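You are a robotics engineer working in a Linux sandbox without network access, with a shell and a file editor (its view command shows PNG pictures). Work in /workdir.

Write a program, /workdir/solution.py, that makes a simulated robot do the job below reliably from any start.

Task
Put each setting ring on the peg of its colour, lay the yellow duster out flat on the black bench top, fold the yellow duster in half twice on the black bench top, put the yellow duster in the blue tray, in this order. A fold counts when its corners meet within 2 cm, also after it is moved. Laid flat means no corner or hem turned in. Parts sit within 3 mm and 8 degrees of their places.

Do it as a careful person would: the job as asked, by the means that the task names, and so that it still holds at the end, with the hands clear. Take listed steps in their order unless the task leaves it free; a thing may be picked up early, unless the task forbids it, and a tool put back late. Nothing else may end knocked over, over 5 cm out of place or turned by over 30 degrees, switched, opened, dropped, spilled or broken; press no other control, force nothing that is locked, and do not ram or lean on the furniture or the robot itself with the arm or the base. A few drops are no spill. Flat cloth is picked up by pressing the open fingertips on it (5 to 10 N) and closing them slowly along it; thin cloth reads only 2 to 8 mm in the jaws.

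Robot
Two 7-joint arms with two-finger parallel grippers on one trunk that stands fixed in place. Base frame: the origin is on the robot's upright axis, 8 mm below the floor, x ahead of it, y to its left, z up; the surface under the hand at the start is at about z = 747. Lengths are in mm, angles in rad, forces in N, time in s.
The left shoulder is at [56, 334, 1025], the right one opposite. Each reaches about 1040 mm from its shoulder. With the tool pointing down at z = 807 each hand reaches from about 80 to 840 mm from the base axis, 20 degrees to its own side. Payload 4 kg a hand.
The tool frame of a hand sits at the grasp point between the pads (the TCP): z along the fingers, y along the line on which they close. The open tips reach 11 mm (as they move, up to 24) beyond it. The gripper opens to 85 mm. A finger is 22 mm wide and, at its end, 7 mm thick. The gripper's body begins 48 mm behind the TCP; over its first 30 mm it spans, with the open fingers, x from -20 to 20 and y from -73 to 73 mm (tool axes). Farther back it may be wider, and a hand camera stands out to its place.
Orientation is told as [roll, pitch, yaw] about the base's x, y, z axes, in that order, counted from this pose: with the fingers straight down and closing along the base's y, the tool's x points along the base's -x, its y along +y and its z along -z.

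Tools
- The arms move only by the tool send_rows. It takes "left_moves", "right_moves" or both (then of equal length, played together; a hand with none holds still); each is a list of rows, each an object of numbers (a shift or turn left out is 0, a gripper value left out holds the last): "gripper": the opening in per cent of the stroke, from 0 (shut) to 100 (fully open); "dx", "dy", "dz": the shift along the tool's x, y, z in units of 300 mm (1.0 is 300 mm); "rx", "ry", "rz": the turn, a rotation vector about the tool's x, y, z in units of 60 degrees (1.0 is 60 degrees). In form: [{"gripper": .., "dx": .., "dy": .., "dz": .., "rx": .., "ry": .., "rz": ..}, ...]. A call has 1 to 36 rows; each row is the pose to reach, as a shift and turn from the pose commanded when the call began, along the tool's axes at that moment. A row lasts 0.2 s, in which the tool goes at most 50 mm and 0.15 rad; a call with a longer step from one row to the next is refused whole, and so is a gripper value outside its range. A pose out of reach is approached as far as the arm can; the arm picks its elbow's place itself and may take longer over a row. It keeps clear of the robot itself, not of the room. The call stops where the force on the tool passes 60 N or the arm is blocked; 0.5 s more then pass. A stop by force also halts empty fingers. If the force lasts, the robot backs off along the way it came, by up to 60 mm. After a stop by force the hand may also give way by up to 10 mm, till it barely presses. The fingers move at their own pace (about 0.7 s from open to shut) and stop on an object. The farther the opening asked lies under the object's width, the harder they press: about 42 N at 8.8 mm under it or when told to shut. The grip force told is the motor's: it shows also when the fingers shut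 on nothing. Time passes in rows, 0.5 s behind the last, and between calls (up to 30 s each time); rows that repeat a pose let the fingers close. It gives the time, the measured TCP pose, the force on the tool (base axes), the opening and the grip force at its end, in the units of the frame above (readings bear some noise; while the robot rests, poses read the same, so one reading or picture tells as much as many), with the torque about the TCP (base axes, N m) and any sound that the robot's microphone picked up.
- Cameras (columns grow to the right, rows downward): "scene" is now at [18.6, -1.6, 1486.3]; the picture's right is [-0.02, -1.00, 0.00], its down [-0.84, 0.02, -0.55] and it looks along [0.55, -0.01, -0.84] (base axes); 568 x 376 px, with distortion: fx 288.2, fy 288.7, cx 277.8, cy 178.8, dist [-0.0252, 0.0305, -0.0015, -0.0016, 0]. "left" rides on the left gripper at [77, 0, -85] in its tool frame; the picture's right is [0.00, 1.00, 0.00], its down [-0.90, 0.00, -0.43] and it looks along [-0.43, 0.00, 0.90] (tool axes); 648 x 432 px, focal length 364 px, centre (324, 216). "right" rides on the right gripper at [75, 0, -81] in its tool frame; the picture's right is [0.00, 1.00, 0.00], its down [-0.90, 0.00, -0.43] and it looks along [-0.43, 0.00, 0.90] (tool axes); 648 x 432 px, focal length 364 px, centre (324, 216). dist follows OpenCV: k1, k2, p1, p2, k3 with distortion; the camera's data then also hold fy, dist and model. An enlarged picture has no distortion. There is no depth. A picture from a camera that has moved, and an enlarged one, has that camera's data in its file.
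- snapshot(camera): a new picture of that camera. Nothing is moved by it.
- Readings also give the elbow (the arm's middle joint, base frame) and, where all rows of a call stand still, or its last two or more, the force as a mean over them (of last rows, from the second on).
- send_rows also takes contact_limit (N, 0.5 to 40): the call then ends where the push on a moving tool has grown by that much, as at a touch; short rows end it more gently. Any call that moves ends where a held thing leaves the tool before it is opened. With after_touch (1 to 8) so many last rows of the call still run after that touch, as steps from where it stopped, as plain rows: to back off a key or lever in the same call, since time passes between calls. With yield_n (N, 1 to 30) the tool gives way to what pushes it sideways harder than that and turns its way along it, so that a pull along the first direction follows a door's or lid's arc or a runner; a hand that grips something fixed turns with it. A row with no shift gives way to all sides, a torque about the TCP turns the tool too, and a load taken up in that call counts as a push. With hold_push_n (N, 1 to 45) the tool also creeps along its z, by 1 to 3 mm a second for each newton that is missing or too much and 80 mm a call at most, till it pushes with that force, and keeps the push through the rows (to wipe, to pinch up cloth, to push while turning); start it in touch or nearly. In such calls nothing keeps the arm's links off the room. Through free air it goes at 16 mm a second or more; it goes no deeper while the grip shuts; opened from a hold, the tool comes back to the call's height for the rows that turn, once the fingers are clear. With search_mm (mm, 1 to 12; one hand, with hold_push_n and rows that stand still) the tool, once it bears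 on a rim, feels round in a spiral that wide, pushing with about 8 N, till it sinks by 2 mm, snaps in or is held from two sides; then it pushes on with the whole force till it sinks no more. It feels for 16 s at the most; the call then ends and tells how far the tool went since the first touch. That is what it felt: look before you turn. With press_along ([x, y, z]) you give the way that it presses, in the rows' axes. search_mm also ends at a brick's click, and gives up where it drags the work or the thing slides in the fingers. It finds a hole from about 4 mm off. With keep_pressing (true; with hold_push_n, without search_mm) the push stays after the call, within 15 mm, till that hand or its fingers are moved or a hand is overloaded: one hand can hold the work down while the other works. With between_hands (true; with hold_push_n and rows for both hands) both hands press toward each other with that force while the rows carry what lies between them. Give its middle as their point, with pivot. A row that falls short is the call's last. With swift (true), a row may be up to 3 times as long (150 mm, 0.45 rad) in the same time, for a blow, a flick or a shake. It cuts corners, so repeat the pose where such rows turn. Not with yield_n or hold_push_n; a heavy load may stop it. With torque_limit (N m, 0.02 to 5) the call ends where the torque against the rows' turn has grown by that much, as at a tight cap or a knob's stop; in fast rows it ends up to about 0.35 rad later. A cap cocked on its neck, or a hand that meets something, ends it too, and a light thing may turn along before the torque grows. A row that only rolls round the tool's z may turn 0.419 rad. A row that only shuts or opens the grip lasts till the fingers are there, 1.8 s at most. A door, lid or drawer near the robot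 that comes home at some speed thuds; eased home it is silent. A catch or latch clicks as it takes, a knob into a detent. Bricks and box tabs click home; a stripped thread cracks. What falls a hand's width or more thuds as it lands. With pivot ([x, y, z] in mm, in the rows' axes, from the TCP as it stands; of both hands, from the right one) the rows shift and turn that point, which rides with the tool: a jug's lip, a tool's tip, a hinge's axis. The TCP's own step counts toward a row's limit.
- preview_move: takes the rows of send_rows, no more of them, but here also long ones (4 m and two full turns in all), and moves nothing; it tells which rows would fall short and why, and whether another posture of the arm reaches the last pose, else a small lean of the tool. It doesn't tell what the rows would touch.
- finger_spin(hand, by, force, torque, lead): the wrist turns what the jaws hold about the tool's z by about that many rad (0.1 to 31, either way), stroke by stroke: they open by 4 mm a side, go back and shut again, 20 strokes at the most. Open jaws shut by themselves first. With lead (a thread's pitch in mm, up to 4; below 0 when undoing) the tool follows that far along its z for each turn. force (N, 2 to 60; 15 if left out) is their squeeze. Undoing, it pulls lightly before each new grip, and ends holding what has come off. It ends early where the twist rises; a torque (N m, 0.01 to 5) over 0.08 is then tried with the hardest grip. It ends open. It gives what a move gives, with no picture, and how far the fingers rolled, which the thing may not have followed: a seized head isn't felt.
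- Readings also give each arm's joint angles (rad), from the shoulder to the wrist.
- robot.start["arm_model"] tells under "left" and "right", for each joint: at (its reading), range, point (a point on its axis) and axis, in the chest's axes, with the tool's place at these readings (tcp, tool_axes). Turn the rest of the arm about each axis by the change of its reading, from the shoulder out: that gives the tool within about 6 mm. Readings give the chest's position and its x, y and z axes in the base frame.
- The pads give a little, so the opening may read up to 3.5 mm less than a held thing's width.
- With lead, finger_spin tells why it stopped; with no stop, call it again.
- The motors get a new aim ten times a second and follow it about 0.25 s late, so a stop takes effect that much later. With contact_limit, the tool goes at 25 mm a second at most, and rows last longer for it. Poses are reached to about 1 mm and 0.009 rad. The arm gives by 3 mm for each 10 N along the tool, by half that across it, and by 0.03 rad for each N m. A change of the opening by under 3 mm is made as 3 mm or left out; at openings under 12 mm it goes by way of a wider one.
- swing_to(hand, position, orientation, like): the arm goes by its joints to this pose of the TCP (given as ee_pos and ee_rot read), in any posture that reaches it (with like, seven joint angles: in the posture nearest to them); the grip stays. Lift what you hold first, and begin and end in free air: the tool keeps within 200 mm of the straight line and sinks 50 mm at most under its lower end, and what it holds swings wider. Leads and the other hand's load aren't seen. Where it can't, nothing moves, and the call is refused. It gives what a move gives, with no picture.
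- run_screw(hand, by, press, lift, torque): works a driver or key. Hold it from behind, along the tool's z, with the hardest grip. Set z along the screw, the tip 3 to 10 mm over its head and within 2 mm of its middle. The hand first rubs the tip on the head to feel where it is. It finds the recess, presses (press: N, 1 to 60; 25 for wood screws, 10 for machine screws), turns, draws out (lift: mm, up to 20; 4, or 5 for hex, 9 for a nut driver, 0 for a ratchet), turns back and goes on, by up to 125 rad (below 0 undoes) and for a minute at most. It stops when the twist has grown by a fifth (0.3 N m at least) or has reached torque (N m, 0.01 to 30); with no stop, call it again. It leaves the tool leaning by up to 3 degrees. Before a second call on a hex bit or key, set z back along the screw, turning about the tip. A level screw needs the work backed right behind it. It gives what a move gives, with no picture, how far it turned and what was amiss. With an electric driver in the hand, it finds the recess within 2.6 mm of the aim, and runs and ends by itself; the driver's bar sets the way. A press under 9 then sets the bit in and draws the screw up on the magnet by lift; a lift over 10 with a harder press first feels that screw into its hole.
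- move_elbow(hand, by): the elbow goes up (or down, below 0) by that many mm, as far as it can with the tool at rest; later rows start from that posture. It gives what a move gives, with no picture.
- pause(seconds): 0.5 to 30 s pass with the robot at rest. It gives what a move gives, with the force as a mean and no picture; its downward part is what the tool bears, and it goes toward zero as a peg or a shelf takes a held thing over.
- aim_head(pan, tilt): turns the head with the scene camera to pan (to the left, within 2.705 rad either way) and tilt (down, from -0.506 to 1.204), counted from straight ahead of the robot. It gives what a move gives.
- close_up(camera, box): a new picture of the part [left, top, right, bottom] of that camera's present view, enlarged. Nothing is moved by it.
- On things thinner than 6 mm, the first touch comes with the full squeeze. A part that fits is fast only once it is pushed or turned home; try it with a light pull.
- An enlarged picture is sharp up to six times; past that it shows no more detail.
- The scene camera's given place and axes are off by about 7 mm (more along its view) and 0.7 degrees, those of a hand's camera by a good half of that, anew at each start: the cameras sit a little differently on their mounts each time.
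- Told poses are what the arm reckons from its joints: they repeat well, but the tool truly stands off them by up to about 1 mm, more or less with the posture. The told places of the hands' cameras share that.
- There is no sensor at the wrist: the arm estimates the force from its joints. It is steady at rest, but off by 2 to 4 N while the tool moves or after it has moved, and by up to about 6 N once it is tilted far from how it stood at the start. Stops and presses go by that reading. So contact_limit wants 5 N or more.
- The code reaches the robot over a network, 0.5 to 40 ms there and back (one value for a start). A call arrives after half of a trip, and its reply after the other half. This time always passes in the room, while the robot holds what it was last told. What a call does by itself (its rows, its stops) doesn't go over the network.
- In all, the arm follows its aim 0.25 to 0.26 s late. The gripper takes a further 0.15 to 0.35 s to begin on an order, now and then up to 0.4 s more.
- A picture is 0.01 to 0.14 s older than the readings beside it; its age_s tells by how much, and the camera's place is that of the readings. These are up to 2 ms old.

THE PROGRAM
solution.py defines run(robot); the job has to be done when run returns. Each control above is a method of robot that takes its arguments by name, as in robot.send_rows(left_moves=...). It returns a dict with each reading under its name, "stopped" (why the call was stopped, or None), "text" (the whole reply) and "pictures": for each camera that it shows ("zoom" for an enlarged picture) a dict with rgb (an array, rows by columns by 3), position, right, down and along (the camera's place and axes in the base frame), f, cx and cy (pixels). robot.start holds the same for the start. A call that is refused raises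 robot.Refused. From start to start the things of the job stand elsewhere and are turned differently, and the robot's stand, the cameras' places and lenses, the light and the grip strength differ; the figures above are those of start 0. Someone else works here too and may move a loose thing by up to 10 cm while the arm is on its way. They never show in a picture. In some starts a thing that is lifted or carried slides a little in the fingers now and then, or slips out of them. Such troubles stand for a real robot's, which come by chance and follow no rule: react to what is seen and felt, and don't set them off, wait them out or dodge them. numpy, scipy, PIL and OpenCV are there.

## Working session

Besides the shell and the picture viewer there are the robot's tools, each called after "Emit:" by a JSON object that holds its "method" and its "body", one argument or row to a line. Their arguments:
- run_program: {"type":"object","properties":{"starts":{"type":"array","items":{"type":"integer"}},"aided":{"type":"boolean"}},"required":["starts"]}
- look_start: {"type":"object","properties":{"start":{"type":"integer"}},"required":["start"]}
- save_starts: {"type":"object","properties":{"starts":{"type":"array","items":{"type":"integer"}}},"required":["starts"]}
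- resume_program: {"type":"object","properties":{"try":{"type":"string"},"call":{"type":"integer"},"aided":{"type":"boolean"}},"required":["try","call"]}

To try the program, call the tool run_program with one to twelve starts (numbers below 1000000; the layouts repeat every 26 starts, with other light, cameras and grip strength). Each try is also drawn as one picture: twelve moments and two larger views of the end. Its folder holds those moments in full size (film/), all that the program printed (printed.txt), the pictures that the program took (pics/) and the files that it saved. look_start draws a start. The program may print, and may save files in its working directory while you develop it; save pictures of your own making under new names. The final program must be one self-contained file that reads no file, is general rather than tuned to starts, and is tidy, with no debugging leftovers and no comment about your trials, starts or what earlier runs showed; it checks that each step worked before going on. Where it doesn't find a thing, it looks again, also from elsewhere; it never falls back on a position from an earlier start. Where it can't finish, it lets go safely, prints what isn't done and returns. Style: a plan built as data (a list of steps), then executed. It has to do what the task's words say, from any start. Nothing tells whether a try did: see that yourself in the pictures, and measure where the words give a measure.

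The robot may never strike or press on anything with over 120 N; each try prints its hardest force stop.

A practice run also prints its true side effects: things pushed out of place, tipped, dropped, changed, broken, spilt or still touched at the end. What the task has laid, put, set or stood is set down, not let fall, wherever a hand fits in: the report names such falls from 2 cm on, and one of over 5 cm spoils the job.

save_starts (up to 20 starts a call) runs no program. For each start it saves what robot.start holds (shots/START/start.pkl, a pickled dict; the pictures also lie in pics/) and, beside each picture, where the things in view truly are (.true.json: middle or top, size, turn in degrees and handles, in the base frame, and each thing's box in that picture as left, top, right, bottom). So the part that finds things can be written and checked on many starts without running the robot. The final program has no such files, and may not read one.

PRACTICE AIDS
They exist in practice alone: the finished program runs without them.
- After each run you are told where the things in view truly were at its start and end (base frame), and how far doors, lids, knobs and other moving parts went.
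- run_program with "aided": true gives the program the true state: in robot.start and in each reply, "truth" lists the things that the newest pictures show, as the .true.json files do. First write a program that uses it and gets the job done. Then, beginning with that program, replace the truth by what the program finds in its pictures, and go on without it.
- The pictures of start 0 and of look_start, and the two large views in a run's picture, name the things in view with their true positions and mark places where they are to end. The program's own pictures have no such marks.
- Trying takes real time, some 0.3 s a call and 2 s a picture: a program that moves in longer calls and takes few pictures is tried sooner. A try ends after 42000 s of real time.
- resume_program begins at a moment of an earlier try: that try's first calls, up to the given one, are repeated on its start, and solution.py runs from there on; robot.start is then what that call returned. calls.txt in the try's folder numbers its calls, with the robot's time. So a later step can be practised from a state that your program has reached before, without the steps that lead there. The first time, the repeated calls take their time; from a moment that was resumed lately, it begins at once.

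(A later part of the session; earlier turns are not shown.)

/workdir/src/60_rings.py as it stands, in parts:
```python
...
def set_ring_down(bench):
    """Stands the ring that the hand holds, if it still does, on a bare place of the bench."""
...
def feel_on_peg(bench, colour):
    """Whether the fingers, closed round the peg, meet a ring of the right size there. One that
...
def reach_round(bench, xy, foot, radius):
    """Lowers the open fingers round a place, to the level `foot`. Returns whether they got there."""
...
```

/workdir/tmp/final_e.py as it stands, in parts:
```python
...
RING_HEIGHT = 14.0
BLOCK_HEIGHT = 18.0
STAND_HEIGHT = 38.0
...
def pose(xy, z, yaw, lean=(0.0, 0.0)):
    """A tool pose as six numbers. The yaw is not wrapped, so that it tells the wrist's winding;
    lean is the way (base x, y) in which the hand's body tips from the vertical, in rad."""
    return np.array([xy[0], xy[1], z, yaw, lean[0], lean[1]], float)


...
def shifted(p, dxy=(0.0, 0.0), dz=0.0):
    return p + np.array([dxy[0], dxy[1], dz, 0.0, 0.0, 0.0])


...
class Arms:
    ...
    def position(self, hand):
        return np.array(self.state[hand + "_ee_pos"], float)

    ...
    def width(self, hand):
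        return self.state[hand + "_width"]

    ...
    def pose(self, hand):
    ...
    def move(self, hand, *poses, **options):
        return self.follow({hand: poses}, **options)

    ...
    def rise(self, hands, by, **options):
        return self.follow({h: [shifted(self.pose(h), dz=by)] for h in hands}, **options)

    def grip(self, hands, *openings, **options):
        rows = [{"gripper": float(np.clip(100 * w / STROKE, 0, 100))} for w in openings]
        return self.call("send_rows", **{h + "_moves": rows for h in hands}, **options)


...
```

```bash
cd /workdir && cat src/60_rings.py
```

```text
# ---------------------------------------------------------------------------------------------
# The setting rings
# ---------------------------------------------------------------------------------------------

Hold = namedtuple("Hold", "lean take_yaw put_yaw")
CARRY_HEIGHT = STAND_HEIGHT + 10


def rings_in(bench, view, xy, half, scale):
    rings = loose_rings(Plan(view, xy, half, bench.z + RING_HEIGHT, scale))
    return [ring for ring in rings if gap([bench.outlines["stand"]], ring.xy) > 5]


def is_white_ring(bench, ring):
    """Any band looks white from steeply above. So the white ring must also be of its known size,
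    and must not lie where another ring was seen."""
    size = bench.radii.get("white", ring.radius)
    others = [other for other, _, _ in bench.rings.values() if other.colour != "white"]
    return abs(ring.radius - size) < 1.2 and all(dist(ring.xy, other.xy) > 15 for other in others)


def find_rings(bench, colours=COLOURS):
    """Looks over the bench till the loose rings of these colours are found."""
    missing = set(colours)
    for view, xy in bench.search():
        for ring in rings_in(bench, view, xy, 270, 1.6):
            if ring.colour in missing and (ring.colour != "white" or is_white_ring(bench, ring)):
                bench.rings[ring.colour] = ring, view, view.pixels(ring.xy, bench.z + RING_HEIGHT)
                bench.outlines[ring.colour] = circle(ring.xy, ring.radius)
                bench.radii[ring.colour] = ring.radius
                missing.discard(ring.colour)
        if not missing:
            return
    raise Setback(f"no loose {' or '.join(sorted(missing))} ring was found")


def ring_pose(xy, foot, yaw, lean):
    """The pose in which the pads are round a ring that stands at xy on the level `foot`."""
    return tip_pose(xy - 5 * np.sin(lean) * toward(yaw), foot + 1.5 + 11 * np.sin(lean), yaw,
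                    lean * toward(yaw))


def choose_hold(hand, radius, take, put):
    """How to hold a ring so that the arm reaches, and the fingers have room, where it is taken and
    where it is put; each of these is a place, its level and the outlines in the way there."""
    def best_yaw(lean, xy, foot, obstacles):
        def merit(yaw):
            fingers = [xy + side * (radius + out) * left_of(toward(yaw))
                       for side in (-1, 1) for out in (12, 32)]
            p = ring_pose(xy, foot, yaw, lean)
            reach = min(ease(hand, p), ease(hand, shifted(p, dz=CLEAR_HEIGHT)))
            return (min(reach, 45) + 5 * min(reach, 10) + 3 * min(gap(obstacles, fingers), 25)
                    - 2 * abs(yaw - easy_yaw(hand, xy)))

        return max((merit(yaw), yaw) for yaw in easy_yaw(hand, xy) + np.linspace(-2.7, 2.7, 55))

    holds = []
    for lean in np.arange(0, 0.8, 0.1):
        (taking, take_yaw), (putting, put_yaw) = best_yaw(lean, *take), best_yaw(lean, *put)
        holds.append((taking + putting - 25 * lean, Hold(lean, take_yaw, put_yaw)))
    return max(holds)[1]


def hover_over_ring(bench, colour):
    """Brings the open fingers over the ring, following it if it has been moved."""
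    hand, top = bench.ring_hand, bench.z + RING_HEIGHT
    ring, first_view, pixel = bench.rings.pop(colour)
    del bench.outlines[colour]
    peg = (bench.pegs[colour].xy, bench.z + BLOCK_HEIGHT,
           [circle(p.xy, p.radius - 4) for c, p in bench.pegs.items() if c != colour])
    high = True
    for _ in range(8):
        if high:
            hold = choose_hold(hand, ring.radius, (ring.xy, bench.z, bench.others()), peg)
        over = ring_pose(ring.xy, bench.z + (95 if high else 30), hold.take_yaw, hold.lean)
        direct = dist(bench.arms.position(hand)[:2], over[:2]) < 20
        bench.go({hand: over}, 0 if direct else CLEAR_HEIGHT, opening=2 * ring.radius + 16)
        view = bench.eyes.whole(hand)
        near = rings_in(bench, view, ring.xy, 150, 2.5)
        rim = rim_near(Plan(view, ring.xy, 40, top, 4), ring.xy, ring.radius, 3.0)
        same = [r for r in near if r.colour == colour or dist(r.xy, ring.xy) < 15]
        same = [r for r in same + [rim] * (rim.support > 0.6) if abs(r.radius - ring.radius) < 1]
        for other in near:
            if other.colour in bench.rings:
                bench.outlines[other.colour] = circle(other.xy, other.radius)
        if not same:
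            raise Setback(f"the {colour} ring is no longer where it was seen")
        still, ring = dist(same[0].xy, ring.xy) < (15 if high else 5), same[0]
        if still and not high:
            if dist(first_view.ground(pixel, top), ring.xy) < 12 and first_view.error is bench.overview.error:
                bench.landmarks.append((first_view, pixel, ring.xy, top))
            bench.radii[colour] = ring.radius
            return ring, hold
        high = not still
    raise Setback(f"the {colour} ring does not stay in one place")


def route(bench, start, goal):
    """A corner by way of which a low load passes as little over other things as it can, and the
    height at which to carry it."""
    steps, shares = np.arange(-240, 241, 20), np.linspace(0, 1, 30)[:, None]
    corners = ((start + goal) / 2 + grid_of(steps, steps))[:, None]
    legs, room, cost = [end + shares * (corners - end) for end in (start, goal)], bench.room(), 0
    for leg in legs:
        heap = np.array([gap([bench.outlines["duster"]], line[::3]) for line in leg])
        toll = np.clip(35 - room(leg), 0, None).mean(axis=1) / 4
        cost += np.linalg.norm(leg[:, -1] - leg[:, 0], axis=1) * (1 + toll) + 5 * np.clip(70 - heap, 0, 70)
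    best = cost.argmin()
    low = gap([bench.outlines["duster"]], [leg[best, 5:] for leg in legs]) > 25
    return corners[best, 0], CARRY_HEIGHT if low else CLEAR_HEIGHT


def carry_ring(bench, goal):
    here = bench.arms.pose(bench.ring_hand)
    start, end = tip_of(here)[:2], tip_of(goal)[:2]
    corner, height = route(bench, start, end)
    between = here + (goal - here) * dist(start, corner) / (dist(start, corner) + dist(corner, end) + 1)
    way = [here, shifted(between, corner - tip_of(between)[:2]), goal]
    raised = [shifted(p, dz=max(0, bench.z + height - tip_of(p)[2])) for p in way]
    bench.arms.move(bench.ring_hand, *raised, goal, step=30)


def free_place(bench, near):
    """A bare place on the bench, close to the given one and in easy reach of the hand."""
    steps = np.arange(-250, 251, 10)
    places = near + grid_of(steps, steps)
    reach = np.linalg.norm(places - SHOULDER[bench.ring_hand], axis=1)
    merit = (10 * np.minimum(bench.room()(places[None])[0], 70) - np.linalg.norm(places - near, axis=1)
             - 3 * np.abs(reach - np.clip(reach, 300, 620)))
    return places[merit.argmax()]


def set_ring_down(bench):
    """Stands the ring that the hand holds, if it still does, on a bare place of the bench."""
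    arms, hand = bench.arms, bench.ring_hand
    if arms.holds(hand):
        here = arms.pose(hand)
        xy = free_place(bench, tip_of(here)[:2])
        over = within_reach(hand, xy, bench.z + CARRY_HEIGHT, here[3], here[4:])[1]
        carry_ring(bench, over)
        arms.move(hand, shifted(over, dz=-CARRY_HEIGHT), step=4, contact_limit=7)
        arms.grip([hand], arms.width(hand) + 20)
    bench.put_back = None


def line_up(bench, colour, ring, hold, offset):
    """Sees the held ring and its peg in one picture, and returns the pose that seats the ring.
    `offset` is where the ring's top was when it was gripped, in the tool's axes."""
    arms, hand, foot = bench.arms, bench.ring_hand, bench.z + BLOCK_HEIGHT
    peg = bench.pegs[colour]
    beside = peg.xy + 22 * toward(hold.put_yaw)
    carry_ring(bench, ring_pose(beside, bench.z + CARRY_HEIGHT, hold.put_yaw, hold.lean))
    view = bench.eyes.whole(hand)
    top = arms.position(hand) + arms.axes(hand) @ offset
    held = rim_near(Plan(view, top, 40, top[2], 5), top[:2], ring.radius, 3.0)
    plan = Plan(view, peg.xy, 45, foot, 4)
    disc = peg_discs(plan).get(colour) or rim_near(plan, peg.xy, peg.radius, 3.0)
    DBG('held', held.xy - top[:2], held.radius - ring.radius, held.support, 'disc', disc.xy - peg.xy, disc.radius - peg.radius, disc.support)
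    if held.support < 0.5 or dist(held.xy, top[:2]) > 1.2 or abs(held.radius - ring.radius) > 1.2:
        raise Setback(f"the {colour} ring has shifted in the fingers")
    if disc.support < 0.5 or dist(disc.xy, peg.xy) > 12:
        raise Setback("the peg stand is no longer where it was seen")
    bench.note_pegs({c: p._replace(xy=p.xy + disc.xy - peg.xy) for c, p in bench.pegs.items()})
    return shifted(arms.pose(hand), disc.xy - held.xy, foot + RING_HEIGHT - top[2])


def slide_on(bench, seated):
    """Lowers the held ring over the peg till it stands on the block."""
    arms, hand = bench.arms, bench.ring_hand
    above = shifted(seated, dz=CARRY_HEIGHT - BLOCK_HEIGHT)
    arms.move(hand, above, step=12)
    arms.settle({hand: above})
    arms.move(hand, shifted(seated, dz=0.5), step=2.5, contact_limit=7)
    DBG('slide', arms.position(hand) - seated[:3])
    short = arms.position(hand)[2] - seated[2]
    if short > 2:
        search = {"search_mm": 4} if short > 14 else {}
        arms.call("send_rows", **{hand + "_moves": [{}] * 5}, hold_push_n=8, **search)
        DBG('search', arms.position(hand) - seated[:3])
    if arms.position(hand)[2] > seated[2] + 12:
        arms.move(hand, above)
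        raise Setback("the ring did not go down the peg")


def is_shaded(bench, view, peg):
    """Whether the pale part round a peg is uneven, as a ring is and a bare white disc is not."""
    plan = Plan(view, peg.xy, 30, bench.z + BLOCK_HEIGHT, 4)
    pin = hull_of([*circle(peg.xy, 5), *circle(view.lifted(peg.xy, bench.z + STAND_HEIGHT, plan.z), 5)])
    disc = plan.inside(circle(peg.xy, peg.radius)) & ~plan.inside(pin)
    light = (plan.saturation < 0.2) & (plan.value > 0.5 * plan.value[disc].max())
    shades = plan.value[disc & plan.shaped(light, cv2.MORPH_ERODE, 4)]
    return len(shades) > 50 and np.percentile(shades, 10) < 0.9 * np.percentile(shades, 90)


def sits_on_peg(bench, view, colour):
    peg, radius = bench.pegs[colour], bench.radii[colour]
    plan = Plan(view, peg.xy, 40, bench.z + BLOCK_HEIGHT + RING_HEIGHT, 4)
    least = 0.45 if colour == "white" and is_shaded(bench, view, peg) else 0.72
    rims = (rim_near(plan, xy, radius, 2.5) for xy in (peg.xy, *circle(peg.xy, 4)[::2]))
    return any(rim.support > least and dist(rim.xy, peg.xy) < 7 and abs(rim.radius - radius) < 1.2
               for rim in rims)


def look_at_peg(bench, colour):
    """Whether the ring is on its peg, as seen from up to three sides."""
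    return any(sits_on_peg(bench, bench.look_down(bench.ring_hand, bench.pegs[colour].xy, 200, spin), colour)
               for spin in (0.0, 1.5, -1.5))


def feel_on_peg(bench, colour):
    """Whether the fingers, closed round the peg, meet a ring of the right size there. One that
    they still meet higher up stands on its rim beside the peg, and is taken back to the bench."""
    arms, hand, radius = bench.arms, bench.ring_hand, bench.radii[colour]
    closing = 2 * radius + 3, 2 * radius - 8, 2 * radius - 8
    reached = reach_round(bench, bench.pegs[colour].xy, bench.z + BLOCK_HEIGHT, radius)
    if reached:
        arms.grip([hand], *closing)
    there = reached and abs(arms.width(hand) + 1.5 - 2 * radius) < 3
    if there:
        arms.grip([hand], 2 * radius + 16)
        arms.rise([hand], RING_HEIGHT)
        arms.grip([hand], *closing)
        if arms.width(hand) > 2 * radius - 4:
            there, bench.put_back = False, partial(set_ring_down, bench)
            arms.rise([hand], STAND_HEIGHT - RING_HEIGHT, step=10)
            set_ring_down(bench)
    arms.grip([hand], 2 * radius + 16)
    arms.rise([hand], 45, step=20)
    return there


def reach_round(bench, xy, foot, radius):
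    """Lowers the open fingers round a place, to the level `foot`. Returns whether they got there."""
    arms, hand = bench.arms, bench.ring_hand
    pegs = [circle(peg.xy, bench.radii[c] if c in bench.seated else 5) for c, peg in bench.pegs.items()]
    spot = (xy, foot, pegs if foot > bench.z else bench.others())
    hold = choose_hold(hand, radius, spot, spot)
    round_it = ring_pose(xy, foot + 1.5, hold.take_yaw, hold.lean)
    bench.go({hand: shifted(round_it, dz=45)}, opening=2 * radius + 16)
    stopped = arms.move(hand, round_it, step=4, contact_limit=6)
    short = arms.position(hand)[2] - round_it[2]
    if stopped:
        arms.rise([hand], 1.5)
    return short < 5


def strays_in(bench, plan, colour):
    """The middles and outlines of whatever is colourless or of the ring's colour, has about its
    size and is no known thing."""
    def covered(*levels):
        return plan.inside(hull_of([plan.view.lifted(xy, bench.z + height, plan.z)
                                    for outline, height in levels for xy in outline]))

    def peg_levels(c):
        peg = bench.pegs[c]
        ring = [(circle(peg.xy, bench.radii[c] + 3), BLOCK_HEIGHT + RING_HEIGHT)] * (c in bench.seated)
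        return (circle(peg.xy, peg.radius + 2), BLOCK_HEIGHT), (circle(peg.xy, 8), STAND_HEIGHT), *ring

    radius, block = bench.radii[colour], covered((bench.outlines["stand"], BLOCK_HEIGHT))
    odd = pale(plan) | (block & plan.seen & (plan.saturation < 0.17))
    if colour != "white":
        odd |= plan.coloured(colour) & ~covered(*peg_levels(colour))
    known = np.any([covered(*peg_levels(c)) for c in {"white", *bench.seated}], axis=0)
    known |= plan.behind_fingers() | (bench.room("stand")(plan.grid) < 12)
    unknown = plan.shaped(plan.shaped(odd & ~known, cv2.MORPH_OPEN, 2), cv2.MORPH_CLOSE, 8)
    for patch in plan.patches(plan.shaped(unknown, cv2.MORPH_OPEN, 7), 180):
        box = box_round(plan.grid[patch])
        if 1.4 * radius < np.linalg.norm(length_and_width(box)[0]) < 2 * radius + 14:
            votes = np.float32(plan.inside(hull_of(plan.grid[patch]))) * 2 - ~known
            fit = cv2.filter2D(votes, -1, np.float32(plan.disc(2 * radius)))
            yield plan.grid[fit >= fit.max() - 4 * radius * plan.scale ** 2].mean(axis=0), box


def tip_ring_over(bench, xy, axis, radius):
    """Takes a ring that stands on its rim, tilts it past its balance and lets it settle.
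    Returns whether there was one."""
    def merit(poses):
        reach = min(ease(hand, shifted(p, dz=up)) for p in poses for up in (0, CLEAR_HEIGHT))
        return min(reach, 40) - abs(poses[0][3] - easy_yaw(hand, xy))

    def leant(yaw, lean):
        tilt = lean * toward(axis)
        return tip_pose(xy - 10 * tilt, bench.z + 6, wound(hand, xy, yaw), tilt)

    arms, hand = bench.arms, bench.ring_hand
    take, put = max(([leant(yaw, lean) for lean in leans] for yaw in (axis, axis + np.pi)
                     for leans in ((-0.4, 0.4), (0, 0.7), (0, -0.7))), key=merit)
    bench.go({hand: shifted(take, dz=45)}, opening=2 * radius + 26)
    arms.move(hand, take, step=4, contact_limit=6)
    arms.grip([hand], 2 * radius + 3, 4, 4)
    if arms.width(hand) < RING_HEIGHT / 2:
        return False
    arms.move(hand, shifted(take, dz=14), shifted(put, dz=14))
    arms.move(hand, put, step=4, contact_limit=6)
    arms.grip([hand], 2 * radius + 16)
    arms.rise([hand], 45, step=20)
    return True


def rescue_ring(bench, colour, xy):
    """Stands a ring that lies on the stand, leans on it or lies on its side back on the bench.
    Returns whether there was one."""
    arms, hand, radius = bench.arms, bench.ring_hand, bench.radii[colour]
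    arms.grip([hand], STROKE)
    sightings = []
    for spin in (1.5, -1.5, 0.0):
        plan = Plan(bench.look_down(hand, xy, 220, spin), xy, 50, bench.z + 24, 3)
        sightings += [stray for stray in strays_in(bench, plan, colour) if dist(stray[0], xy) < 25][:1]
    if len(sightings) < 2:
        return False
    xy = np.median([middle for middle, _ in sightings], axis=0)
    (length, width), off_stand = length_and_width(sightings[-1][1]), gap([bench.outlines["stand"]], xy)
    DBG('stray', xy, np.linalg.norm([length, width], axis=1), off_stand, *[s[0] for s in sightings])
    if off_stand > radius + 15:
        upright = np.linalg.norm(width) < 0.8 * np.linalg.norm(length)
        return upright and tip_ring_over(bench, xy, heading(width), radius)
    reach_round(bench, xy, bench.z + BLOCK_HEIGHT * (off_stand < 3), radius)
    bench.put_back = partial(set_ring_down, bench)
    arms.grip([hand], 2 * radius + 3, 12, 12)
    caught = arms.squeezes(hand)
    arms.rise([hand], STAND_HEIGHT, step=10)
    set_ring_down(bench)
    return caught


def regain_ring(bench, colour):
    """Finds a ring that has been lost sight of: on its peg, or else ready to be taken again."""
    bench.seated.discard(colour)
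    view = follow_stand(bench)
    stand = bench.outlines["stand"]
    on_stand = [xy for xy, _ in strays_in(bench, Plan(view, stand.mean(axis=0), 150, bench.z + 24, 2), colour)
                if gap([stand], xy) < bench.radii[colour] and dist(xy, bench.pegs[colour].xy) > 8]
    rescued = any(rescue_ring(bench, colour, xy) for xy in on_stand)
    if not rescued and sits_on_peg(bench, view, colour) and feel_on_peg(bench, colour):
        return bench.seated.add(colour)
    with contextlib.suppress(Setback):
        return find_rings(bench, [colour])
    if look_at_peg(bench, colour) and feel_on_peg(bench, colour):
        return bench.seated.add(colour)
    for view, xy in bench.search(near=stand.mean(axis=0)):
        strays = strays_in(bench, Plan(view, xy, 200, bench.z + RING_HEIGHT, 1.6), colour)
        bench.rest()
        if any(rescue_ring(bench, colour, middle) for middle, _ in itertools.islice(strays, 3)):
            break
        bench.rest()
    return find_rings(bench, [colour])


def put_ring(bench, colour):
    if colour not in bench.rings:
        regain_ring(bench, colour)
    if colour in bench.seated:
        return
    arms, hand, top = bench.arms, bench.ring_hand, bench.z + RING_HEIGHT
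    ring, hold = hover_over_ring(bench, colour)
    DBG(colour, ring, hold)
    round_it = ring_pose(ring.xy, bench.z, hold.take_yaw, hold.lean)
    arms.move(hand, shifted(round_it, dz=20), round_it, step=5, contact_limit=8)
    if arms.position(hand)[2] > round_it[2] + 3:
        raise Setback(f"the fingers met something beside the {colour} ring")
    bench.put_back = partial(set_ring_down, bench)
    arms.grip([hand], 2 * ring.radius + 3, 2 * ring.radius - 10, 2 * ring.radius - 10)
    held = rim_near(Plan(bench.eyes.whole(hand), ring.xy, 40, top, 5), ring.xy, ring.radius, 3.0)
    DBG('width', arms.width(hand), held.xy - ring.xy, held.radius - ring.radius, held.support)
    if abs(arms.width(hand) + 1.5 - 2 * ring.radius) > 4 or held.support < 0.5:
        raise Setback(f"the {colour} ring is not in the fingers")
    offset = arms.axes(hand).T @ ([*held.xy, top] - arms.position(hand))
    slide_on(bench, line_up(bench, colour, held, hold, offset))
    arms.grip([hand], 2 * ring.radius + 10)
    bench.put_back = None
    arms.rise([hand], 45, step=20)
    if not sits_on_peg(bench, bench.eyes.whole(hand), colour):
        raise Setback(f"the {colour} ring is not seen on its peg")
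    bench.seated.add(colour)


def check_rings(bench):
    """Makes sure that every ring is still on its peg, and puts back any that is not."""
    bench.rest()
    view = follow_stand(bench)
    for colour in COLOURS:
        if not (sits_on_peg(bench, view, colour) or look_at_peg(bench, colour)):
            put_ring(bench, colour)
    bench.rest()
```

```bash
cd /workdir && ls runs/182_start331; cat runs/182_start331/printed.txt | tail -30; cut -c1-420 runs/182_start331/log.txt | tail -80
```

```text
calls.txt
film
film.png
log.txt
pics
printed.txt
shapes.pkl
solution.py
v018.png
on rim: True (28, [813.0, 289.0, 769.0], 90)
# 59 Could not put the blue ring on its peg this time: the blue ring is no longer where it was seen
All steps are done.
(118, [814.0, 288.0, 769.0], 90)
seated: [True, True, True, True] (152, [813.0, 287.0, 769.0], 90)
practice build
#82 STEP put the green ring on its peg
>> 83 send_ 12 2s t218.6 | l [429.2, 195.6, 858.7] y160 F[0.4, 0.8, -0.3] w47.6 e258 j0.1
>> 84 snapshot {'camera': 'left'}
>> 85 send_ 4 1s t220.2 | l [430.1, 196.0, 792.9] y160 F[-1.1, 0.1, 0.9] w47.6 e241 j0.2
>> 86 snapshot {'camera': 'left'}
#86 green ([431.8, 194.8], 15.83, 4.52, 'green') (0.1, 2.79, 3.11)
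>> 87 send_ 6 1s t222.2 | l [430.3, 195.1, 763.7] y160 F[-1.2, -0.4, -0.1] w47.6 e236 j0.2
>> 88 send_ 3 1s t223.9 | l [430.3, 195.1, 763.9] y160 F[-1.24, -0.47, -0.03] w31.6 e236 j0.2
>> 89 snapshot {'camera': 'left'}
#89 width 31.6 [-0.  -0.6] -0.06 0.88
>> 90 send_ 17 4s t227.9 | l [697.2, 307.3, 811.3] y178 F[-0.9, -1.2, -1.3] w31.6 e286 j0.2
>> 91 snapshot {'camera': 'left'}
#91 held [-0.9  0.1] -0.42 0.93 disc [0.  0.1] 0.89 0.93
>> 92 send_ 2 1s t229.1 | l [720.4, 306.5, 812.7] y178 F[-0.1, 1.4, -2.1] w31.6 e288 j0.1
>> 93 send_ 1 1s t229.8 | l [721.2, 308.1, 811.0] y178 F[-0.8, 0.0, -2.4] w31.6 e289 j0.1
>> 94 send_ 1 1s t230.5 | l [720.4, 306.5, 813.4] y178 F[-1.3, 0.0, -1.2] w31.6 e288 j0.1
>> 95 send_ 1 1s t231.2 | l [720.2, 307.7, 811.3] y178 F[-1.0, -0.8, 0.4] w31.6 e289 j0.1
>> 96 send_ 12 3s t234.1 | l [721.1, 307.2, 781.9] y178 F[0.4, -1.3, 0.1] w31.6 e288 j0.1
#96 slide [ 0.5  0.  -0. ]
>> 97 send_ 1 1s t235.2 | l [721.1, 307.2, 781.9] y178 F[0.29, -1.27, 0.59] w42.0 e288 j0.1
>> 98 send_ 3 1s t236.4 | l [721.6, 307.1, 827.3] y178 F[-0.7, -0.6, -1.0] w42.0 e285 j0.1
>> 99 snapshot {'camera': 'left'}
#99 STEP put the red ring on its peg
>> 100 send_ 8 1s t238.6 | l [550.1, 227.1, 858.5] y168 F[0.1, 0.9, -2.8] w54.0 e251 j0.1
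>> 101 snapshot {'camera': 'left'}
>> 102 send_ 4 1s t240.2 | l [550.3, 228.9, 792.4] y168 F[-0.5, 1.4, -0.4] w54.0 e246 j0.2
>> 103 snapshot {'camera': 'left'}
#103 red ([550.7, 228.3], 18.86, 6.08, 'red') (0.0, 2.94, 3.12)
>> 104 send_ 6 1s t242.2 | l [550.6, 227.9, 762.6] y168 F[0.8, 0.7, 2.0] w54.0 e242 j0.2
>> 105 send_ 3 1s t243.9 | l [550.6, 228.0, 762.8] y168 F[0.77, 0.87, 2.09] w37.6 e243 j0.2
>> 106 snapshot {'camera': 'left'}
#106 width 37.6 [-0.2 -0.8] -0.04 0.83
>> 107 send_ 9 3s t246.3 | l [639.9, 318.4, 810.1] y179 F[-0.5, 0.0, -0.3] w37.6 e287 j0.2
>> 108 snapshot {'camera': 'left'}
#108 held [-0.4  0.2] 0.14 0.76 disc [ 0.4 -0.4] 1.03 0.91
>> 109 send_ 2 1s t247.5 | l [663.1, 316.8, 811.3] y179 F[0.7, 0.8, -1.0] w37.6 e288 j0.1
>> 110 send_ 1 1s t248.2 | l [664.1, 317.7, 811.1] y179 F[-0.9, 0.1, -1.2] w37.6 e288 j0.1
>> 111 send_ 1 1s t248.9 | l [663.0, 316.5, 810.8] y179 F[-1.0, 0.2, 0.1] w37.6 e287 j0.1
>> 112 send_ 1 1s t249.6 | l [663.2, 317.8, 810.6] y179 F[-1.2, -0.1, -0.3] w37.6 e288 j0.1
>> 113 send_ 12 4s t252.5 | l [662.3, 316.9, 781.2] y179 F[1.0, 0.1, 1.0] w37.6 e288 j0.2
#113 slide [-0.8 -0.3  0.4]
>> 114 send_ 1 1s t253.6 | l [662.4, 316.8, 781.3] y179 F[0.86, 0.07, 1.71] w47.6 e288 j0.2
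>> 115 send_ 3 1s t254.7 | l [662.4, 317.2, 826.7] y179 F[0.2, -1.2, -0.1] w48.0 e289 j0.1
>> 116 snapshot {'camera': 'left'}
>> 117 send_ 12 2s t257.7 | l [330.2, 399.2, 1030.2] y-180 F[0.4, -1.1, 1.1] w48.0 e338 j0.2
>> 118 snapshot {'camera': 'scene'}
>> 119 send_ 16 3s t262.1 | l [818.2, 288.7, 829.5] y171 F[0.6, -0.1, 2.3] w42.0 e294 j0.3
>> 120 send_ 12 2s t265.0 | l [816.5, 288.9, 783.6] y171 F[1.4, -0.7, -0.1] w41.6 e298 j0.3
>> 121 send_ 3 2s t267.2 | l [816.5, 288.9, 783.8] y171 F[1.41, -0.65, -0.01] w25.6 e298 j0.3
>> 122 send_ 1 1s t268.3 | l [816.5, 288.9, 783.9] y171 F[1.32, -0.65, -0.07] w41.6 e298 j0.3
>> 123 send_ 1 0s t269.1 | l [817.0, 288.9, 797.6] y171 F[1.5, -1.1, 0.9] w41.6 e297 j0.3
>> 124 send_ 3 3s t271.6 | l [817.8, 289.2, 802.2] y171 F[0.99, -1.01, 3.4] w15.6 e298 j0.3
>> 125 send_ 1 2s t273.3 | l [817.6, 289.1, 802.5] y171 F[1.4, -0.55, 0.85] w42.0 e298 j0.3
>> 126 send_ 3 1s t274.6 | l [816.7, 289.6, 843.6] y171 F[2.0, 0.0, 1.6] w42.0 e298 j0.3
>> 127 send_ 5 1s t276.2 | l [772.7, 297.4, 828.0] y172 F[-0.1, -0.7, 0.9] w46.0 e294 j0.2
>> 128 send_ 12 2s t279.3 | l [771.6, 296.6, 784.4] y172 F[-0.3, 1.1, 0.4] w46.0 e293 j0.2
>> 129 send_ 3 2s t281.0 | l [771.5, 297.2, 784.7] y172 F[-0.14, -0.69, 1.62] w29.6 e291 j0.2
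>> 130 send_ 1 1s t282.1 | l [771.4, 297.2, 784.6] y172 F[-1.17, -1.53, 2.35] w46.0 e291 j0.2
>> 131 send_ 1 0s t282.8 | l [771.6, 297.2, 797.7] y172 F[1.4, -2.0, -0.4] w46.0 e292 j0.2
>> 132 send_ 3 1s t284.7 | l [771.7, 297.3, 798.0] y172 F[1.98, -1.59, 0.3] w22.0 e292 j0.2
>> 133 send_ 1 1s t286.0 | l [771.7, 297.2, 798.0] y172 F[2.0, -1.6, 0.29] w46.0 e292 j0.2
>> 134 send_ 3 1s t287.3 | l [771.8, 297.6, 843.3] y172 F[1.4, 0.6, 0.0] w46.0 e293 j0.2
>> 135 send_ 5 1s t289.7 | l [719.5, 307.1, 827.9] y172 F[-2.0, -1.7, -0.1] w48.8 e291 j0.2
>> 136 send_ 12 2s t293.3 | l [719.2, 306.1, 783.4] y172 F[0.7, 0.6, -0.8] w48.8 e288 j0.2
>> 137 send_ 3 2s t295.1 | l [719.2, 306.3, 783.6] y172 F[0.17, 0.42, -0.82] w31.6 e288 j0.2
>> 138 send_ 1 1s t296.2 | l [719.3, 306.3, 783.6] y172 F[-0.32, 0.04, -0.92] w47.6 e288 j0.2
>> 139 send_ 1 1s t297.0 | l [719.4, 306.1, 796.8] y172 F[1.0, -1.0, -1.0] w47.6 e288 j0.2
>> 140 send_ 3 1s t298.7 | l [719.5, 306.2, 797.6] y172 F[0.44, -1.24, -0.57] w23.7 e288 j0.2
>> 141 send_ 1 1s t299.8 | l [719.6, 306.2, 797.6] y172 F[0.43, -1.26, -0.56] w47.6 e288 j0.2
>> 142 send_ 3 1s t300.9 | l [719.5, 306.9, 842.5] y172 F[-0.4, -0.8, 1.0] w47.6 e291 j0.2
>> 143 send_ 6 1s t302.9 | l [662.3, 316.6, 827.1] y-170 F[1.3, 1.5, 0.9] w53.6 e284 j-0.0
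>> 144 send_ 12 2s t305.9 | l [662.5, 317.1, 782.4] y-170 F[-1.1, 1.7, 0.8] w53.6 e282 j-0.0
>> 145 send_ 3 2s t307.6 | l [662.5, 317.0, 782.5] y-170 F[-1.02, 1.62, 0.78] w37.6 e282 j-0.0
>> 146 send_ 1 1s t308.7 | l [662.5, 317.0, 782.5] y-170 F[-0.9, 1.66, 0.55] w54.0 e282 j-0.0
>> 147 send_ 1 0s t309.4 | l [662.4, 317.4, 796.5] y-170 F[2.1, 0.4, 0.7] w54.0 e282 j-0.0
>> 148 send_ 3 1s t310.9 | l [663.5, 317.3, 796.2] y-170 F[1.46, 0.06, 1.41] w30.0 e282 j-0.0
>> 149 send_ 1 1s t312.2 | l [663.5, 317.3, 796.3] y-170 F[1.38, 0.06, 1.56] w54.0 e282 j-0.0
>> 150 send_ 3 1s t313.3 | l [662.8, 317.5, 841.4] y-170 F[-1.2, 1.8, 0.1] w54.0 e279 j-0.0
>> 151 send_ 11 2s t316.2 | l [330.2, 399.2, 1030.0] y-180 F[0.1, -0.3, 1.0] w54.0 e338 j0.2
>> 152 snapshot {'camera': 'scene'}
```

```bash
cd /workdir && cut -c1-220 runs/182_start331/log.txt | head -40; cat tmp/exp.py | cut -c1-300; grep -n "RING_HEIGHT =\|BLOCK_HEIGHT =\|STAND_HEIGHT =\|RING_HEIGHT,.*=" src/*.py | head; diff tmp/final_d.py tmp/final_e.py
```

```text
>> 1 snapshot {'camera': 'scene'}
>> 2 snapshot {'camera': 'left'}
>> 3 snapshot {'camera': 'right'}
>> 4 swing 0 0s t91.8 | l [329.7, 399.5, 1029.7] y180 F[-0.3, -0.8, 0.9] w16.0 e334 j0.2
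>> 5 swing 0 1s t92.9 | r [329.6, -400.3, 1030.3] y-180 F[0.8, 1.0, -0.6] w0.0 e-332 j0.3
>> 6 aim_h 0 1s t93.9
>> 7 snapshot {'camera': 'scene'}
>> 8 snapshot {'camera': 'scene'}
>> 9 send_ 14 2s t97.9 | l [400.7, -0.3, 805.1] y136 F[0.1, -0.7, -0.4] w0.0 e177 j-0.2
>> 10 send_ 21 2s t101.1 | l [400.3, 0.5, 760.7] y136 F[-1.5, 0.6, 1.8] w0.0 e158 j-0.2 stopped in row 13 (left hand): the force on the tool changed by as much as was asked; the commanded pose now lies on the row's line,
>> 11 send_ 5 1s t102.6 | l [400.4, 0.4, 760.7] y136 F[-2.14, 1.21, 5.05] w0.0 e158 j-0.2
>> 12 send_ 15 2s t106.1 | l [332.2, 401.3, 1026.0] y180 F[-1.9, -2.4, 1.1] w0.0 e334 j0.3
>> 13 send_ 12 2s t109.0 | r [425.6, -74.5, 804.8] y-145 F[0.2, 0.2, -0.7] w0.0 e-223 j-0.2
>> 14 send_ 21 2s t112.2 | r [425.4, -75.6, 761.9] y-145 F[-0.3, -0.6, 0.2] w0.0 e-206 j-0.2 stopped in row 13 (right hand): the force on the tool changed by as much as was asked; the commanded pose now lies on the row's
>> 15 send_ 5 1s t113.7 | r [425.5, -75.5, 761.9] y-145 F[-1.52, -1.53, 5.82] w0.0 e-206 j-0.2
>> 16 send_ 13 2s t116.8 | r [328.2, -399.5, 1027.4] y-180 F[0.5, 0.7, -1.0] w0.0 e-332 j0.3
>> 17 snapshot {'camera': 'scene'}
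>> 18 close_up {'camera': 'scene', 'box': [242, 98, 336, 161]}
#18 TRUE 0.24 [143, 180, 108, 145, 148, 249] [[674, 1, 739], [684, -142, 739], [820, -24, 739], [795, 82, 739]]
>> 19 send_ 16 3s t121.7 | l [818.6, 289.3, 830.1] y177 F[1.3, -1.7, -0.3] w42.4 e307 j0.0
>> 20 send_ 12 2s t124.6 | l [818.3, 288.6, 784.6] y177 F[1.5, -0.3, 1.4] w42.4 e307 j0.0
>> 21 send_ 3 2s t126.8 | l [818.1, 288.5, 784.6] y177 F[0.75, -0.67, 0.24] w25.6 e307 j0.0
>> 22 send_ 1 1s t128.0 | l [818.1, 288.5, 784.6] y177 F[0.39, -0.49, -0.29] w41.6 e307 j0.0
>> 23 send_ 1 1s t128.8 | l [818.3, 288.6, 798.6] y177 F[0.0, 0.3, 0.5] w41.6 e307 j0.0
>> 24 send_ 3 2s t131.3 | l [817.8, 287.9, 802.2] y177 F[-0.38, -0.1, 2.53] w18.5 e307 j0.0 stopped in row 3 (left hand): the held thing left the tool; the commanded pose is now the measured one
>> 25 send_ 1 1s t132.2 | l [818.7, 288.0, 802.9] y177 F[0.25, -1.2, 1.59] w42.4 e307 j0.0
>> 26 send_ 3 1s t133.3 | l [818.4, 288.2, 847.6] y177 F[1.7, 0.1, -1.1] w42.4 e308 j0.0
>> 27 send_ 15 2s t136.8 | l [329.4, 399.6, 1029.1] y180 F[0.0, 0.7, -0.5] w42.4 e332 j0.3
>> 28 snapshot {'camera': 'scene'}
>> 29 close_up {'camera': 'scene', 'box': [110, 97, 256, 193]}
>> 30 close_up {'camera': 'scene', 'box': [139, 105, 242, 173]}
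>> 31 send_ 13 2s t140.6 | l [732.6, 314.1, 918.2] y179 F[1.7, 0.0, -0.9] w42.4 e322 j0.0
>> 32 snapshot {'camera': 'left'}
>> 33 send_ 13 2s t144.1 | l [683.8, 330.0, 866.8] y-96 F[0.9, -0.2, 0.3] w42.4 e277 j-1.2
>> 34 snapshot {'camera': 'left'}
>> 35 send_ 13 2s t147.5 | l [739.8, 362.3, 872.3] y-177 F[-0.9, 1.0, 1.8] w42.4 e343 j0.0
>> 36 snapshot {'camera': 'left'}
>> 37 send_ 5 1s t150.1 | l [735.5, 241.8, 870.4] y173 F[0.0, -0.3, 0.0] w42.4 e287 j0.0
>> 38 snapshot {'camera': 'left'}
>> 39 send_ 13 2s t154.2 | l [683.6, 276.5, 867.4] y91 F[-0.4, -0.2, 0.9] w42.4 e351 j1.3
MOST=330
def run(robot):
    r=Dev(robot,False); r.start=dict(r.start,pictures={}); b=Bench(r)
    for c in ('scene',*HANDS): b.eyes.whole(c)
    get_ready(b); feel_bench(b); b.ring_hand='left'; find_duster(b)
    s=r.T['wooden peg stand']; u=toward(np.radians(s['yaw']))
    b.note_pegs({c:Round(A(s['centre'][:2])+o*u,q,1.0) for c,o,q in zip(COLOURS,(-85,-35,20,80),(17,19,20,23))}); b.radii['white']=13.0
    def where(): b.rest(); r.snapshot(camera='scene'); w=r.T['white-banded setting ring']; return r.n,w['centre'],w.get('tilt')
    print('on rim:',feel_on_peg(b,'white'),where())
    find_stand(b); find_rings(b,COLOURS[1:]); execute(b,STEPS[6:10]); print(where())
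    print('seated:',[feel_on_peg(b,c) for c in COLOURS],where()); raise SystemExit('practice build')
src/10_head.py:38:RING_HEIGHT = 14.0
src/10_head.py:39:BLOCK_HEIGHT = 18.0
src/10_head.py:40:STAND_HEIGHT = 38.0
src/60_rings.py:227:            arms.rise([hand], STAND_HEIGHT - RING_HEIGHT, step=10)
1098c1098,1099
<     """Whether the fingers, closed round the peg, meet a ring of the right size there."""
---
>     """Whether the fingers, closed round the peg, meet a ring of the right size there. One that
>     they still meet higher up stands on its rim beside the peg, and is taken back to the bench."""
1099a1101
>     closing = 2 * radius + 3, 2 * radius - 8, 2 * radius - 8
1102c1104
<         arms.grip([hand], 2 * radius + 3, 2 * radius - 8, 2 * radius - 8)
---
>         arms.grip([hand], *closing)
1103a1106,1113
>     if there:
>         arms.grip([hand], 2 * radius + 16)
>         arms.rise([hand], RING_HEIGHT)
>         arms.grip([hand], *closing)
>         if arms.width(hand) > 2 * radius - 4:
>             there, bench.put_back = False, partial(set_ring_down, bench)
>             arms.rise([hand], STAND_HEIGHT - RING_HEIGHT, step=10)
>             set_ring_down(bench)
```

View /workdir/runs/182_start331/v018.png

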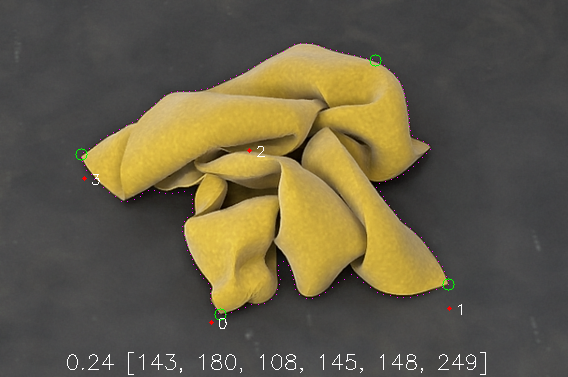

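```bash
cd /workdir && sed -n '/^class Arms/,$p' src/*arms*.py | head -230; ls src; cat src/80_plan.py
```

```text
class Arms:
    """Moves the hands through poses given in the base frame."""

    def __init__(self, robot):
        self.robot = robot
        self.state = robot.start
        self.wall = np.array([0.0, -600.0]), np.array([0.0, 1.0])

    def wall_room(self, p):
        """How far a hand at this pose stays from the wall beside the bench."""
        point, inward = self.wall
        return ((hand_balls(p)[:, :2] - point) @ inward - HAND_BALLS[:, 3]).min()

    def call(self, control, **arguments):
        try:
            self.state = getattr(self.robot, control)(**arguments)
        except self.robot.Refused as refusal:
            raise Setback(f"{control} was refused: {refusal}")
        return self.state

    def position(self, hand):
        return np.array(self.state[hand + "_ee_pos"], float)

    def axes(self, hand):
        return Rotation.from_euler("xyz", self.state[hand + "_ee_rot"]).as_matrix() @ FINGERS_DOWN

    def width(self, hand):
        return self.state[hand + "_width"]

    def squeezes(self, hand):
        return self.state[hand + "_finger_force"] > 8

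    def holds(self, hand):
        return self.width(hand) >= EMPTY and (self.width(hand) < 11 or self.squeezes(hand))

    def pose(self, hand):
        place, axes = self.position(hand), self.axes(hand)
        back = -axes[:, 2]
        lean = unit(back[:2]) * np.arccos(np.clip(back[2], -1, 1))
        upright = Rotation.from_rotvec([lean[1], -lean[0], 0.0]).as_matrix() @ axes
        roll = self.state[hand + "_joint angles"][6]
        rough = easy_yaw(hand, place) + (roll if hand == "right" else -roll)
        return pose(place, place[2], rough + wrap(heading(-upright[:, 0]) - rough), lean)

    def row(self, hand, target, opening):
        axes = self.axes(hand)
        shift = axes.T @ (target[:3] - self.position(hand)) / 300
        turn = Rotation.from_matrix(axes.T @ axes_of(target)).as_rotvec() / (np.pi / 3)
        row = dict(zip(("dx", "dy", "dz", "rx", "ry", "rz"), map(float, [*shift, *turn])))
        if opening is not None:
            row["gripper"] = float(np.clip(100 * opening / STROKE, 0, 100))
        return row

    def raise_elbow(self, hand, sides=(-1, 1)):
        """Raises an elbow that has swung down to one of these sides (1 is the left)."""
        swing = self.state[hand + "_elbow"][1] - posture(hand, self.pose(hand))[1][1]
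        if abs(swing) > 45 and np.sign(swing) in sides:
            with contextlib.suppress(Setback):
                self.call("move_elbow", hand=hand, by=250)

    def follow(self, ways, step=42.0, turn=0.14, opening=None, slack=18, **options):
        """Takes each hand in `ways` along its list of poses, in step with the other.
        Returns why the motion was stopped, or None."""
        hands = list(ways)
        for hand in hands:
            if max(abs(p[1] - self.position(hand)[1]) for p in ways[hand]) > 60:
                self.raise_elbow(hand, [np.sign(SHOULDER[hand][1])])
        knots = np.array([[self.pose(h), *ways[h]] for h in hands]).transpose(1, 0, 2)
        least_room = [min(self.wall_room(here) - 3, 0) for here in knots[0]]
        if any(self.wall_room(p) < least for knot in knots for p, least in zip(knot, least_room)):
            raise Setback("the hand would come too near to the wall")
        track = []
        for a, b in zip(knots, knots[1:]):
            rows = max(np.linalg.norm((b - a)[:, :3], axis=1).max() / step,
                       np.linalg.norm((b - a)[:, 3:], axis=1).max() / turn, 1)
            track.extend(np.linspace(a, b, int(np.ceil(rows)) + 1)[1:])
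        for first in range(0, len(track), 36):
            part = track[first:first + 36]
            moves = {h + "_moves": [self.row(h, p[i], opening) for p in part]
                     for i, h in enumerate(hands)}
            stopped = self.call("send_rows", **moves, **options)["stopped"]
            if stopped and "contact_limit" in options:
                return stopped
            if stopped:
                raise Setback(stopped)
            for i, h in enumerate(hands):
                miss = self.pose(h) - part[-1][i]
                if max(np.linalg.norm(miss[:3]), 180 * np.linalg.norm(miss[3:])) > slack:
                    raise Setback(f"the {h} hand fell short of its pose")
            if first + 36 < len(track):
                rest = {h: [p[i] for p in track[first + 36:]] for i, h in enumerate(hands)}
                return self.follow(rest, step * 1.01, turn * 1.01, opening, slack, **options)
        return None

    def move(self, hand, *poses, **options):
        return self.follow({hand: poses}, **options)

    def settle(self, targets, within=0.4):
        """Corrects the small errors that a move leaves."""
        for _ in range(3):
            off = {h: [p] for h, p in targets.items() if dist(self.position(h), p[:3]) > within}
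            if not off:
                return
            self.follow(off)

    def rise(self, hands, by, **options):
        return self.follow({h: [shifted(self.pose(h), dz=by)] for h in hands}, **options)

    def grip(self, hands, *openings, **options):
        rows = [{"gripper": float(np.clip(100 * w / STROKE, 0, 100))} for w in openings]
        return self.call("send_rows", **{h + "_moves": rows for h in hands}, **options)

10_head.py
20_arms.py
30_views.py
40_finding.py
50_bench.py
60_rings.py
70_cloth.py
75_flat.py
78_fold.py
80_plan.py
base0.py
dev.py


# ---------------------------------------------------------------------------------------------
# The plan
# ---------------------------------------------------------------------------------------------

Step = namedtuple("Step", "aim action tries rests_on", defaults=(3, None))

PATIENCE = 7200.0
LAY_FLAT = Step("lay the duster out flat", lay_flat, 16)
STEPS = [
    Step("move the hands out of the way", get_ready),
    Step("measure the bench's height", feel_bench),
    Step("find the pegs", find_stand),
    Step("find the duster", find_duster),
    Step("find the tray", find_tray),
    Step("find the rings", find_rings),
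    *(Step(f"put the {colour} ring on its peg", partial(put_ring, colour=colour), 7) for colour in COLOURS),
    Step("fit the head's camera to the hand's", calibrate_head),
    LAY_FLAT,
    Step("fold the duster in half", fold_once, 6, LAY_FLAT),
    Step("fold the duster in half again", fold_again, 8, LAY_FLAT),
    Step("put the duster in the tray", put_in_tray, 6, LAY_FLAT),
    Step("see that the rings are still on their pegs", check_rings),
]


def let_go_safely(bench):
    """Sets down what the hands hold, opens them a little and takes them out of the way."""
    arms = bench.arms
    for _ in range(3):
        if bench.put_back:
            with contextlib.suppress(Setback):
                bench.put_back()
    bench.put_back = None
    for hand in filter(arms.holds, HANDS):
        with contextlib.suppress(Setback):
            arms.rise([hand], bench.level(5) - arms.position(hand)[2], step=5, contact_limit=8)
        arms.grip([hand], arms.width(hand) + 25)
    with contextlib.suppress(Setback):
        bench.rest()


def execute(bench, steps):
    """Takes the steps in order; repeats one that fails, after the one it rests on if need be."""
    at, failures = 0, Counter()
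    while at < len(steps):
        step = steps[at]
        try:
            DBG('STEP', step.aim, bench)
            step.action(bench)
            at, failures[step.aim] = at + 1, 0
        except (Setback, ValueError, IndexError, cv2.error) as trouble:
            DBG('SETBACK', trouble)
            print(f"Could not {step.aim} this time: {trouble}")
            let_go_safely(bench)
            failures[step.aim] += 1
            if isinstance(trouble, Spoilt) and step.rests_on:
                at = steps.index(step.rests_on)
            if failures[step.aim] >= step.tries or bench.arms.state["t"] > PATIENCE:
                print("Not done: " + "; ".join(step.aim for step in steps[at:]))
                return
    print("All steps are done.")


def run(robot):
    execute(Bench(robot), STEPS)
```

```bash
cd /workdir && export PYTHONPATH=$PYTHONPATH:tools:. && python3 - <<'E'
s=open('src/60_rings.py').read()
a=s.index('def feel_on_peg'); b=s.index('def reach_round')
new='''def feel_on_peg(bench, colour):
    """Whether the fingers, closed round the peg, meet a ring of the right size there. One that
    they still meet higher up stands on its rim beside the peg, and is taken back to the bench."""
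    def meets_ring(p):
        """Closes the fingers at this pose: a ring either stops them or makes them ride up."""
        arms.grip([hand], 2 * radius + 16)
        arms.move(hand, p, step=5, contact_limit=8)
        level = arms.position(hand)[2]
        arms.grip([hand], 2 * radius + 3, 2 * radius - 8, 2 * radius - 8)
        return abs(arms.width(hand) + 1.5 - 2 * radius) < 3 or arms.position(hand)[2] > level + 2.2

    arms, hand, radius = bench.arms, bench.ring_hand, bench.radii[colour]
    reached = reach_round(bench, bench.pegs[colour].xy, bench.z + BLOCK_HEIGHT, radius)
    low = arms.pose(hand)
    there = reached and meets_ring(low) and arms.width(hand) > 2 * radius - 4.5
    if there and meets_ring(shifted(low, dz=RING_HEIGHT)):
        there, bench.put_back = False, partial(set_ring_down, bench)
        meets_ring(low)
        arms.rise([hand], STAND_HEIGHT - RING_HEIGHT, step=10)
        set_ring_down(bench)
    arms.grip([hand], 2 * radius + 16)
    arms.rise([hand], 45, step=20)
    return there


'''
open('src/60_rings.py','w').write(s[:a]+new+s[b:])
E
tools/exp.sh again
```

```text
(no output)
```

Emit:
{"method": "resume_program", "body": {
  "try": "181_start331",
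  "call": 48,
  "aided": true
}}

```text
start 331: the program crashed; ended at 139 s after 30 calls; force stops 0; side effects: none; picture: runs/183_start331/film.png
truly, at the start (base frame, mm): wooden peg stand middle [742.0, 303.0, 757.0], turned 170.0 degrees; white-banded setting ring middle [603.0, 168.0, 745.0], turned 58.0 degrees; blue-banded setting ring middle [608.0, 401.0, 745.0], turned -133.0 degrees; green-banded setting ring middle [433.0, 195.0, 745.0], turned -71.0 degrees; red-banded setting ring middle [552.0, 228.0, 745.0], turned -30.0 degrees; yellow duster middle [770.0, -43.0, 758.0], its own corners [[674.0, 1.0, 739.0], [684.0, -142.0, 739.0], [820.0, -24.0, 739.0], [795.0, 82.0, 739.0]], 24% lying open; black bench top top [673.0, -39.0, 738.0], turned -85.0 degrees; tray top [646.0, -402.0, 742.0], turned -108.0 degrees; blue tray middle [646.0, -402.0, 751.0], turned -108.0 degrees
truly, at the end (base frame, mm): wooden peg stand middle [742.0, 303.0, 757.0], turned 170.0 degrees; white-banded setting ring middle [797.0, 291.0, 763.0], turned 66.0 degrees; blue-banded setting ring middle [608.0, 401.0, 745.0], turned -133.0 degrees; green-banded setting ring middle [433.0, 195.0, 745.0], turned -71.0 degrees; red-banded setting ring middle [552.0, 228.0, 745.0], turned -30.0 degrees; yellow duster middle [770.0, -43.0, 758.0], its own corners [[674.0, 1.0, 739.0], [684.0, -142.0, 739.0], [820.0, -24.0, 739.0], [795.0, 82.0, 739.0]], 24% lying open; black bench top top [673.0, -39.0, 738.0], turned -85.0 degrees; tray top [646.0, -402.0, 742.0], turned -108.0 degrees; blue tray middle [646.0, -402.0, 751.0], turned -108.0 degrees
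Traceback (most recent call last):
  File "solution.py", line 2176, in run
    print('on rim:',feel_on_peg(b,'white'),where())
                    ~~~~~~~~~~~^^^^^^^^^^^
  File "solution.py", line 1118, in feel_on_peg
    arms.rise([hand], STAND_HEIGHT - RING_HEIGHT, step=10)
    ~~~~~~~~~^^^^^^^^^^^^^^^^^^^^^^^^^^^^^^^^^^^^^^^^^^^^^
  File "solution.py", line 333, in rise
    return self.follow({h: [shifted(self.pose(h), dz=by)] for h in hands}, **options)
           ~~~~~~~~~~~^^^^^^^^^^^^^^^^^^^^^^^^^^^^^^^^^^^^^^^^^^^^^^^^^^^^^^^^^^^^^^^
  File "solution.py", line 311, in follow
    raise Setback(stopped)
<run_path>.Setback: stopped in row 3 (left hand): the held thing left the tool; the commanded pose is now the measured one
```

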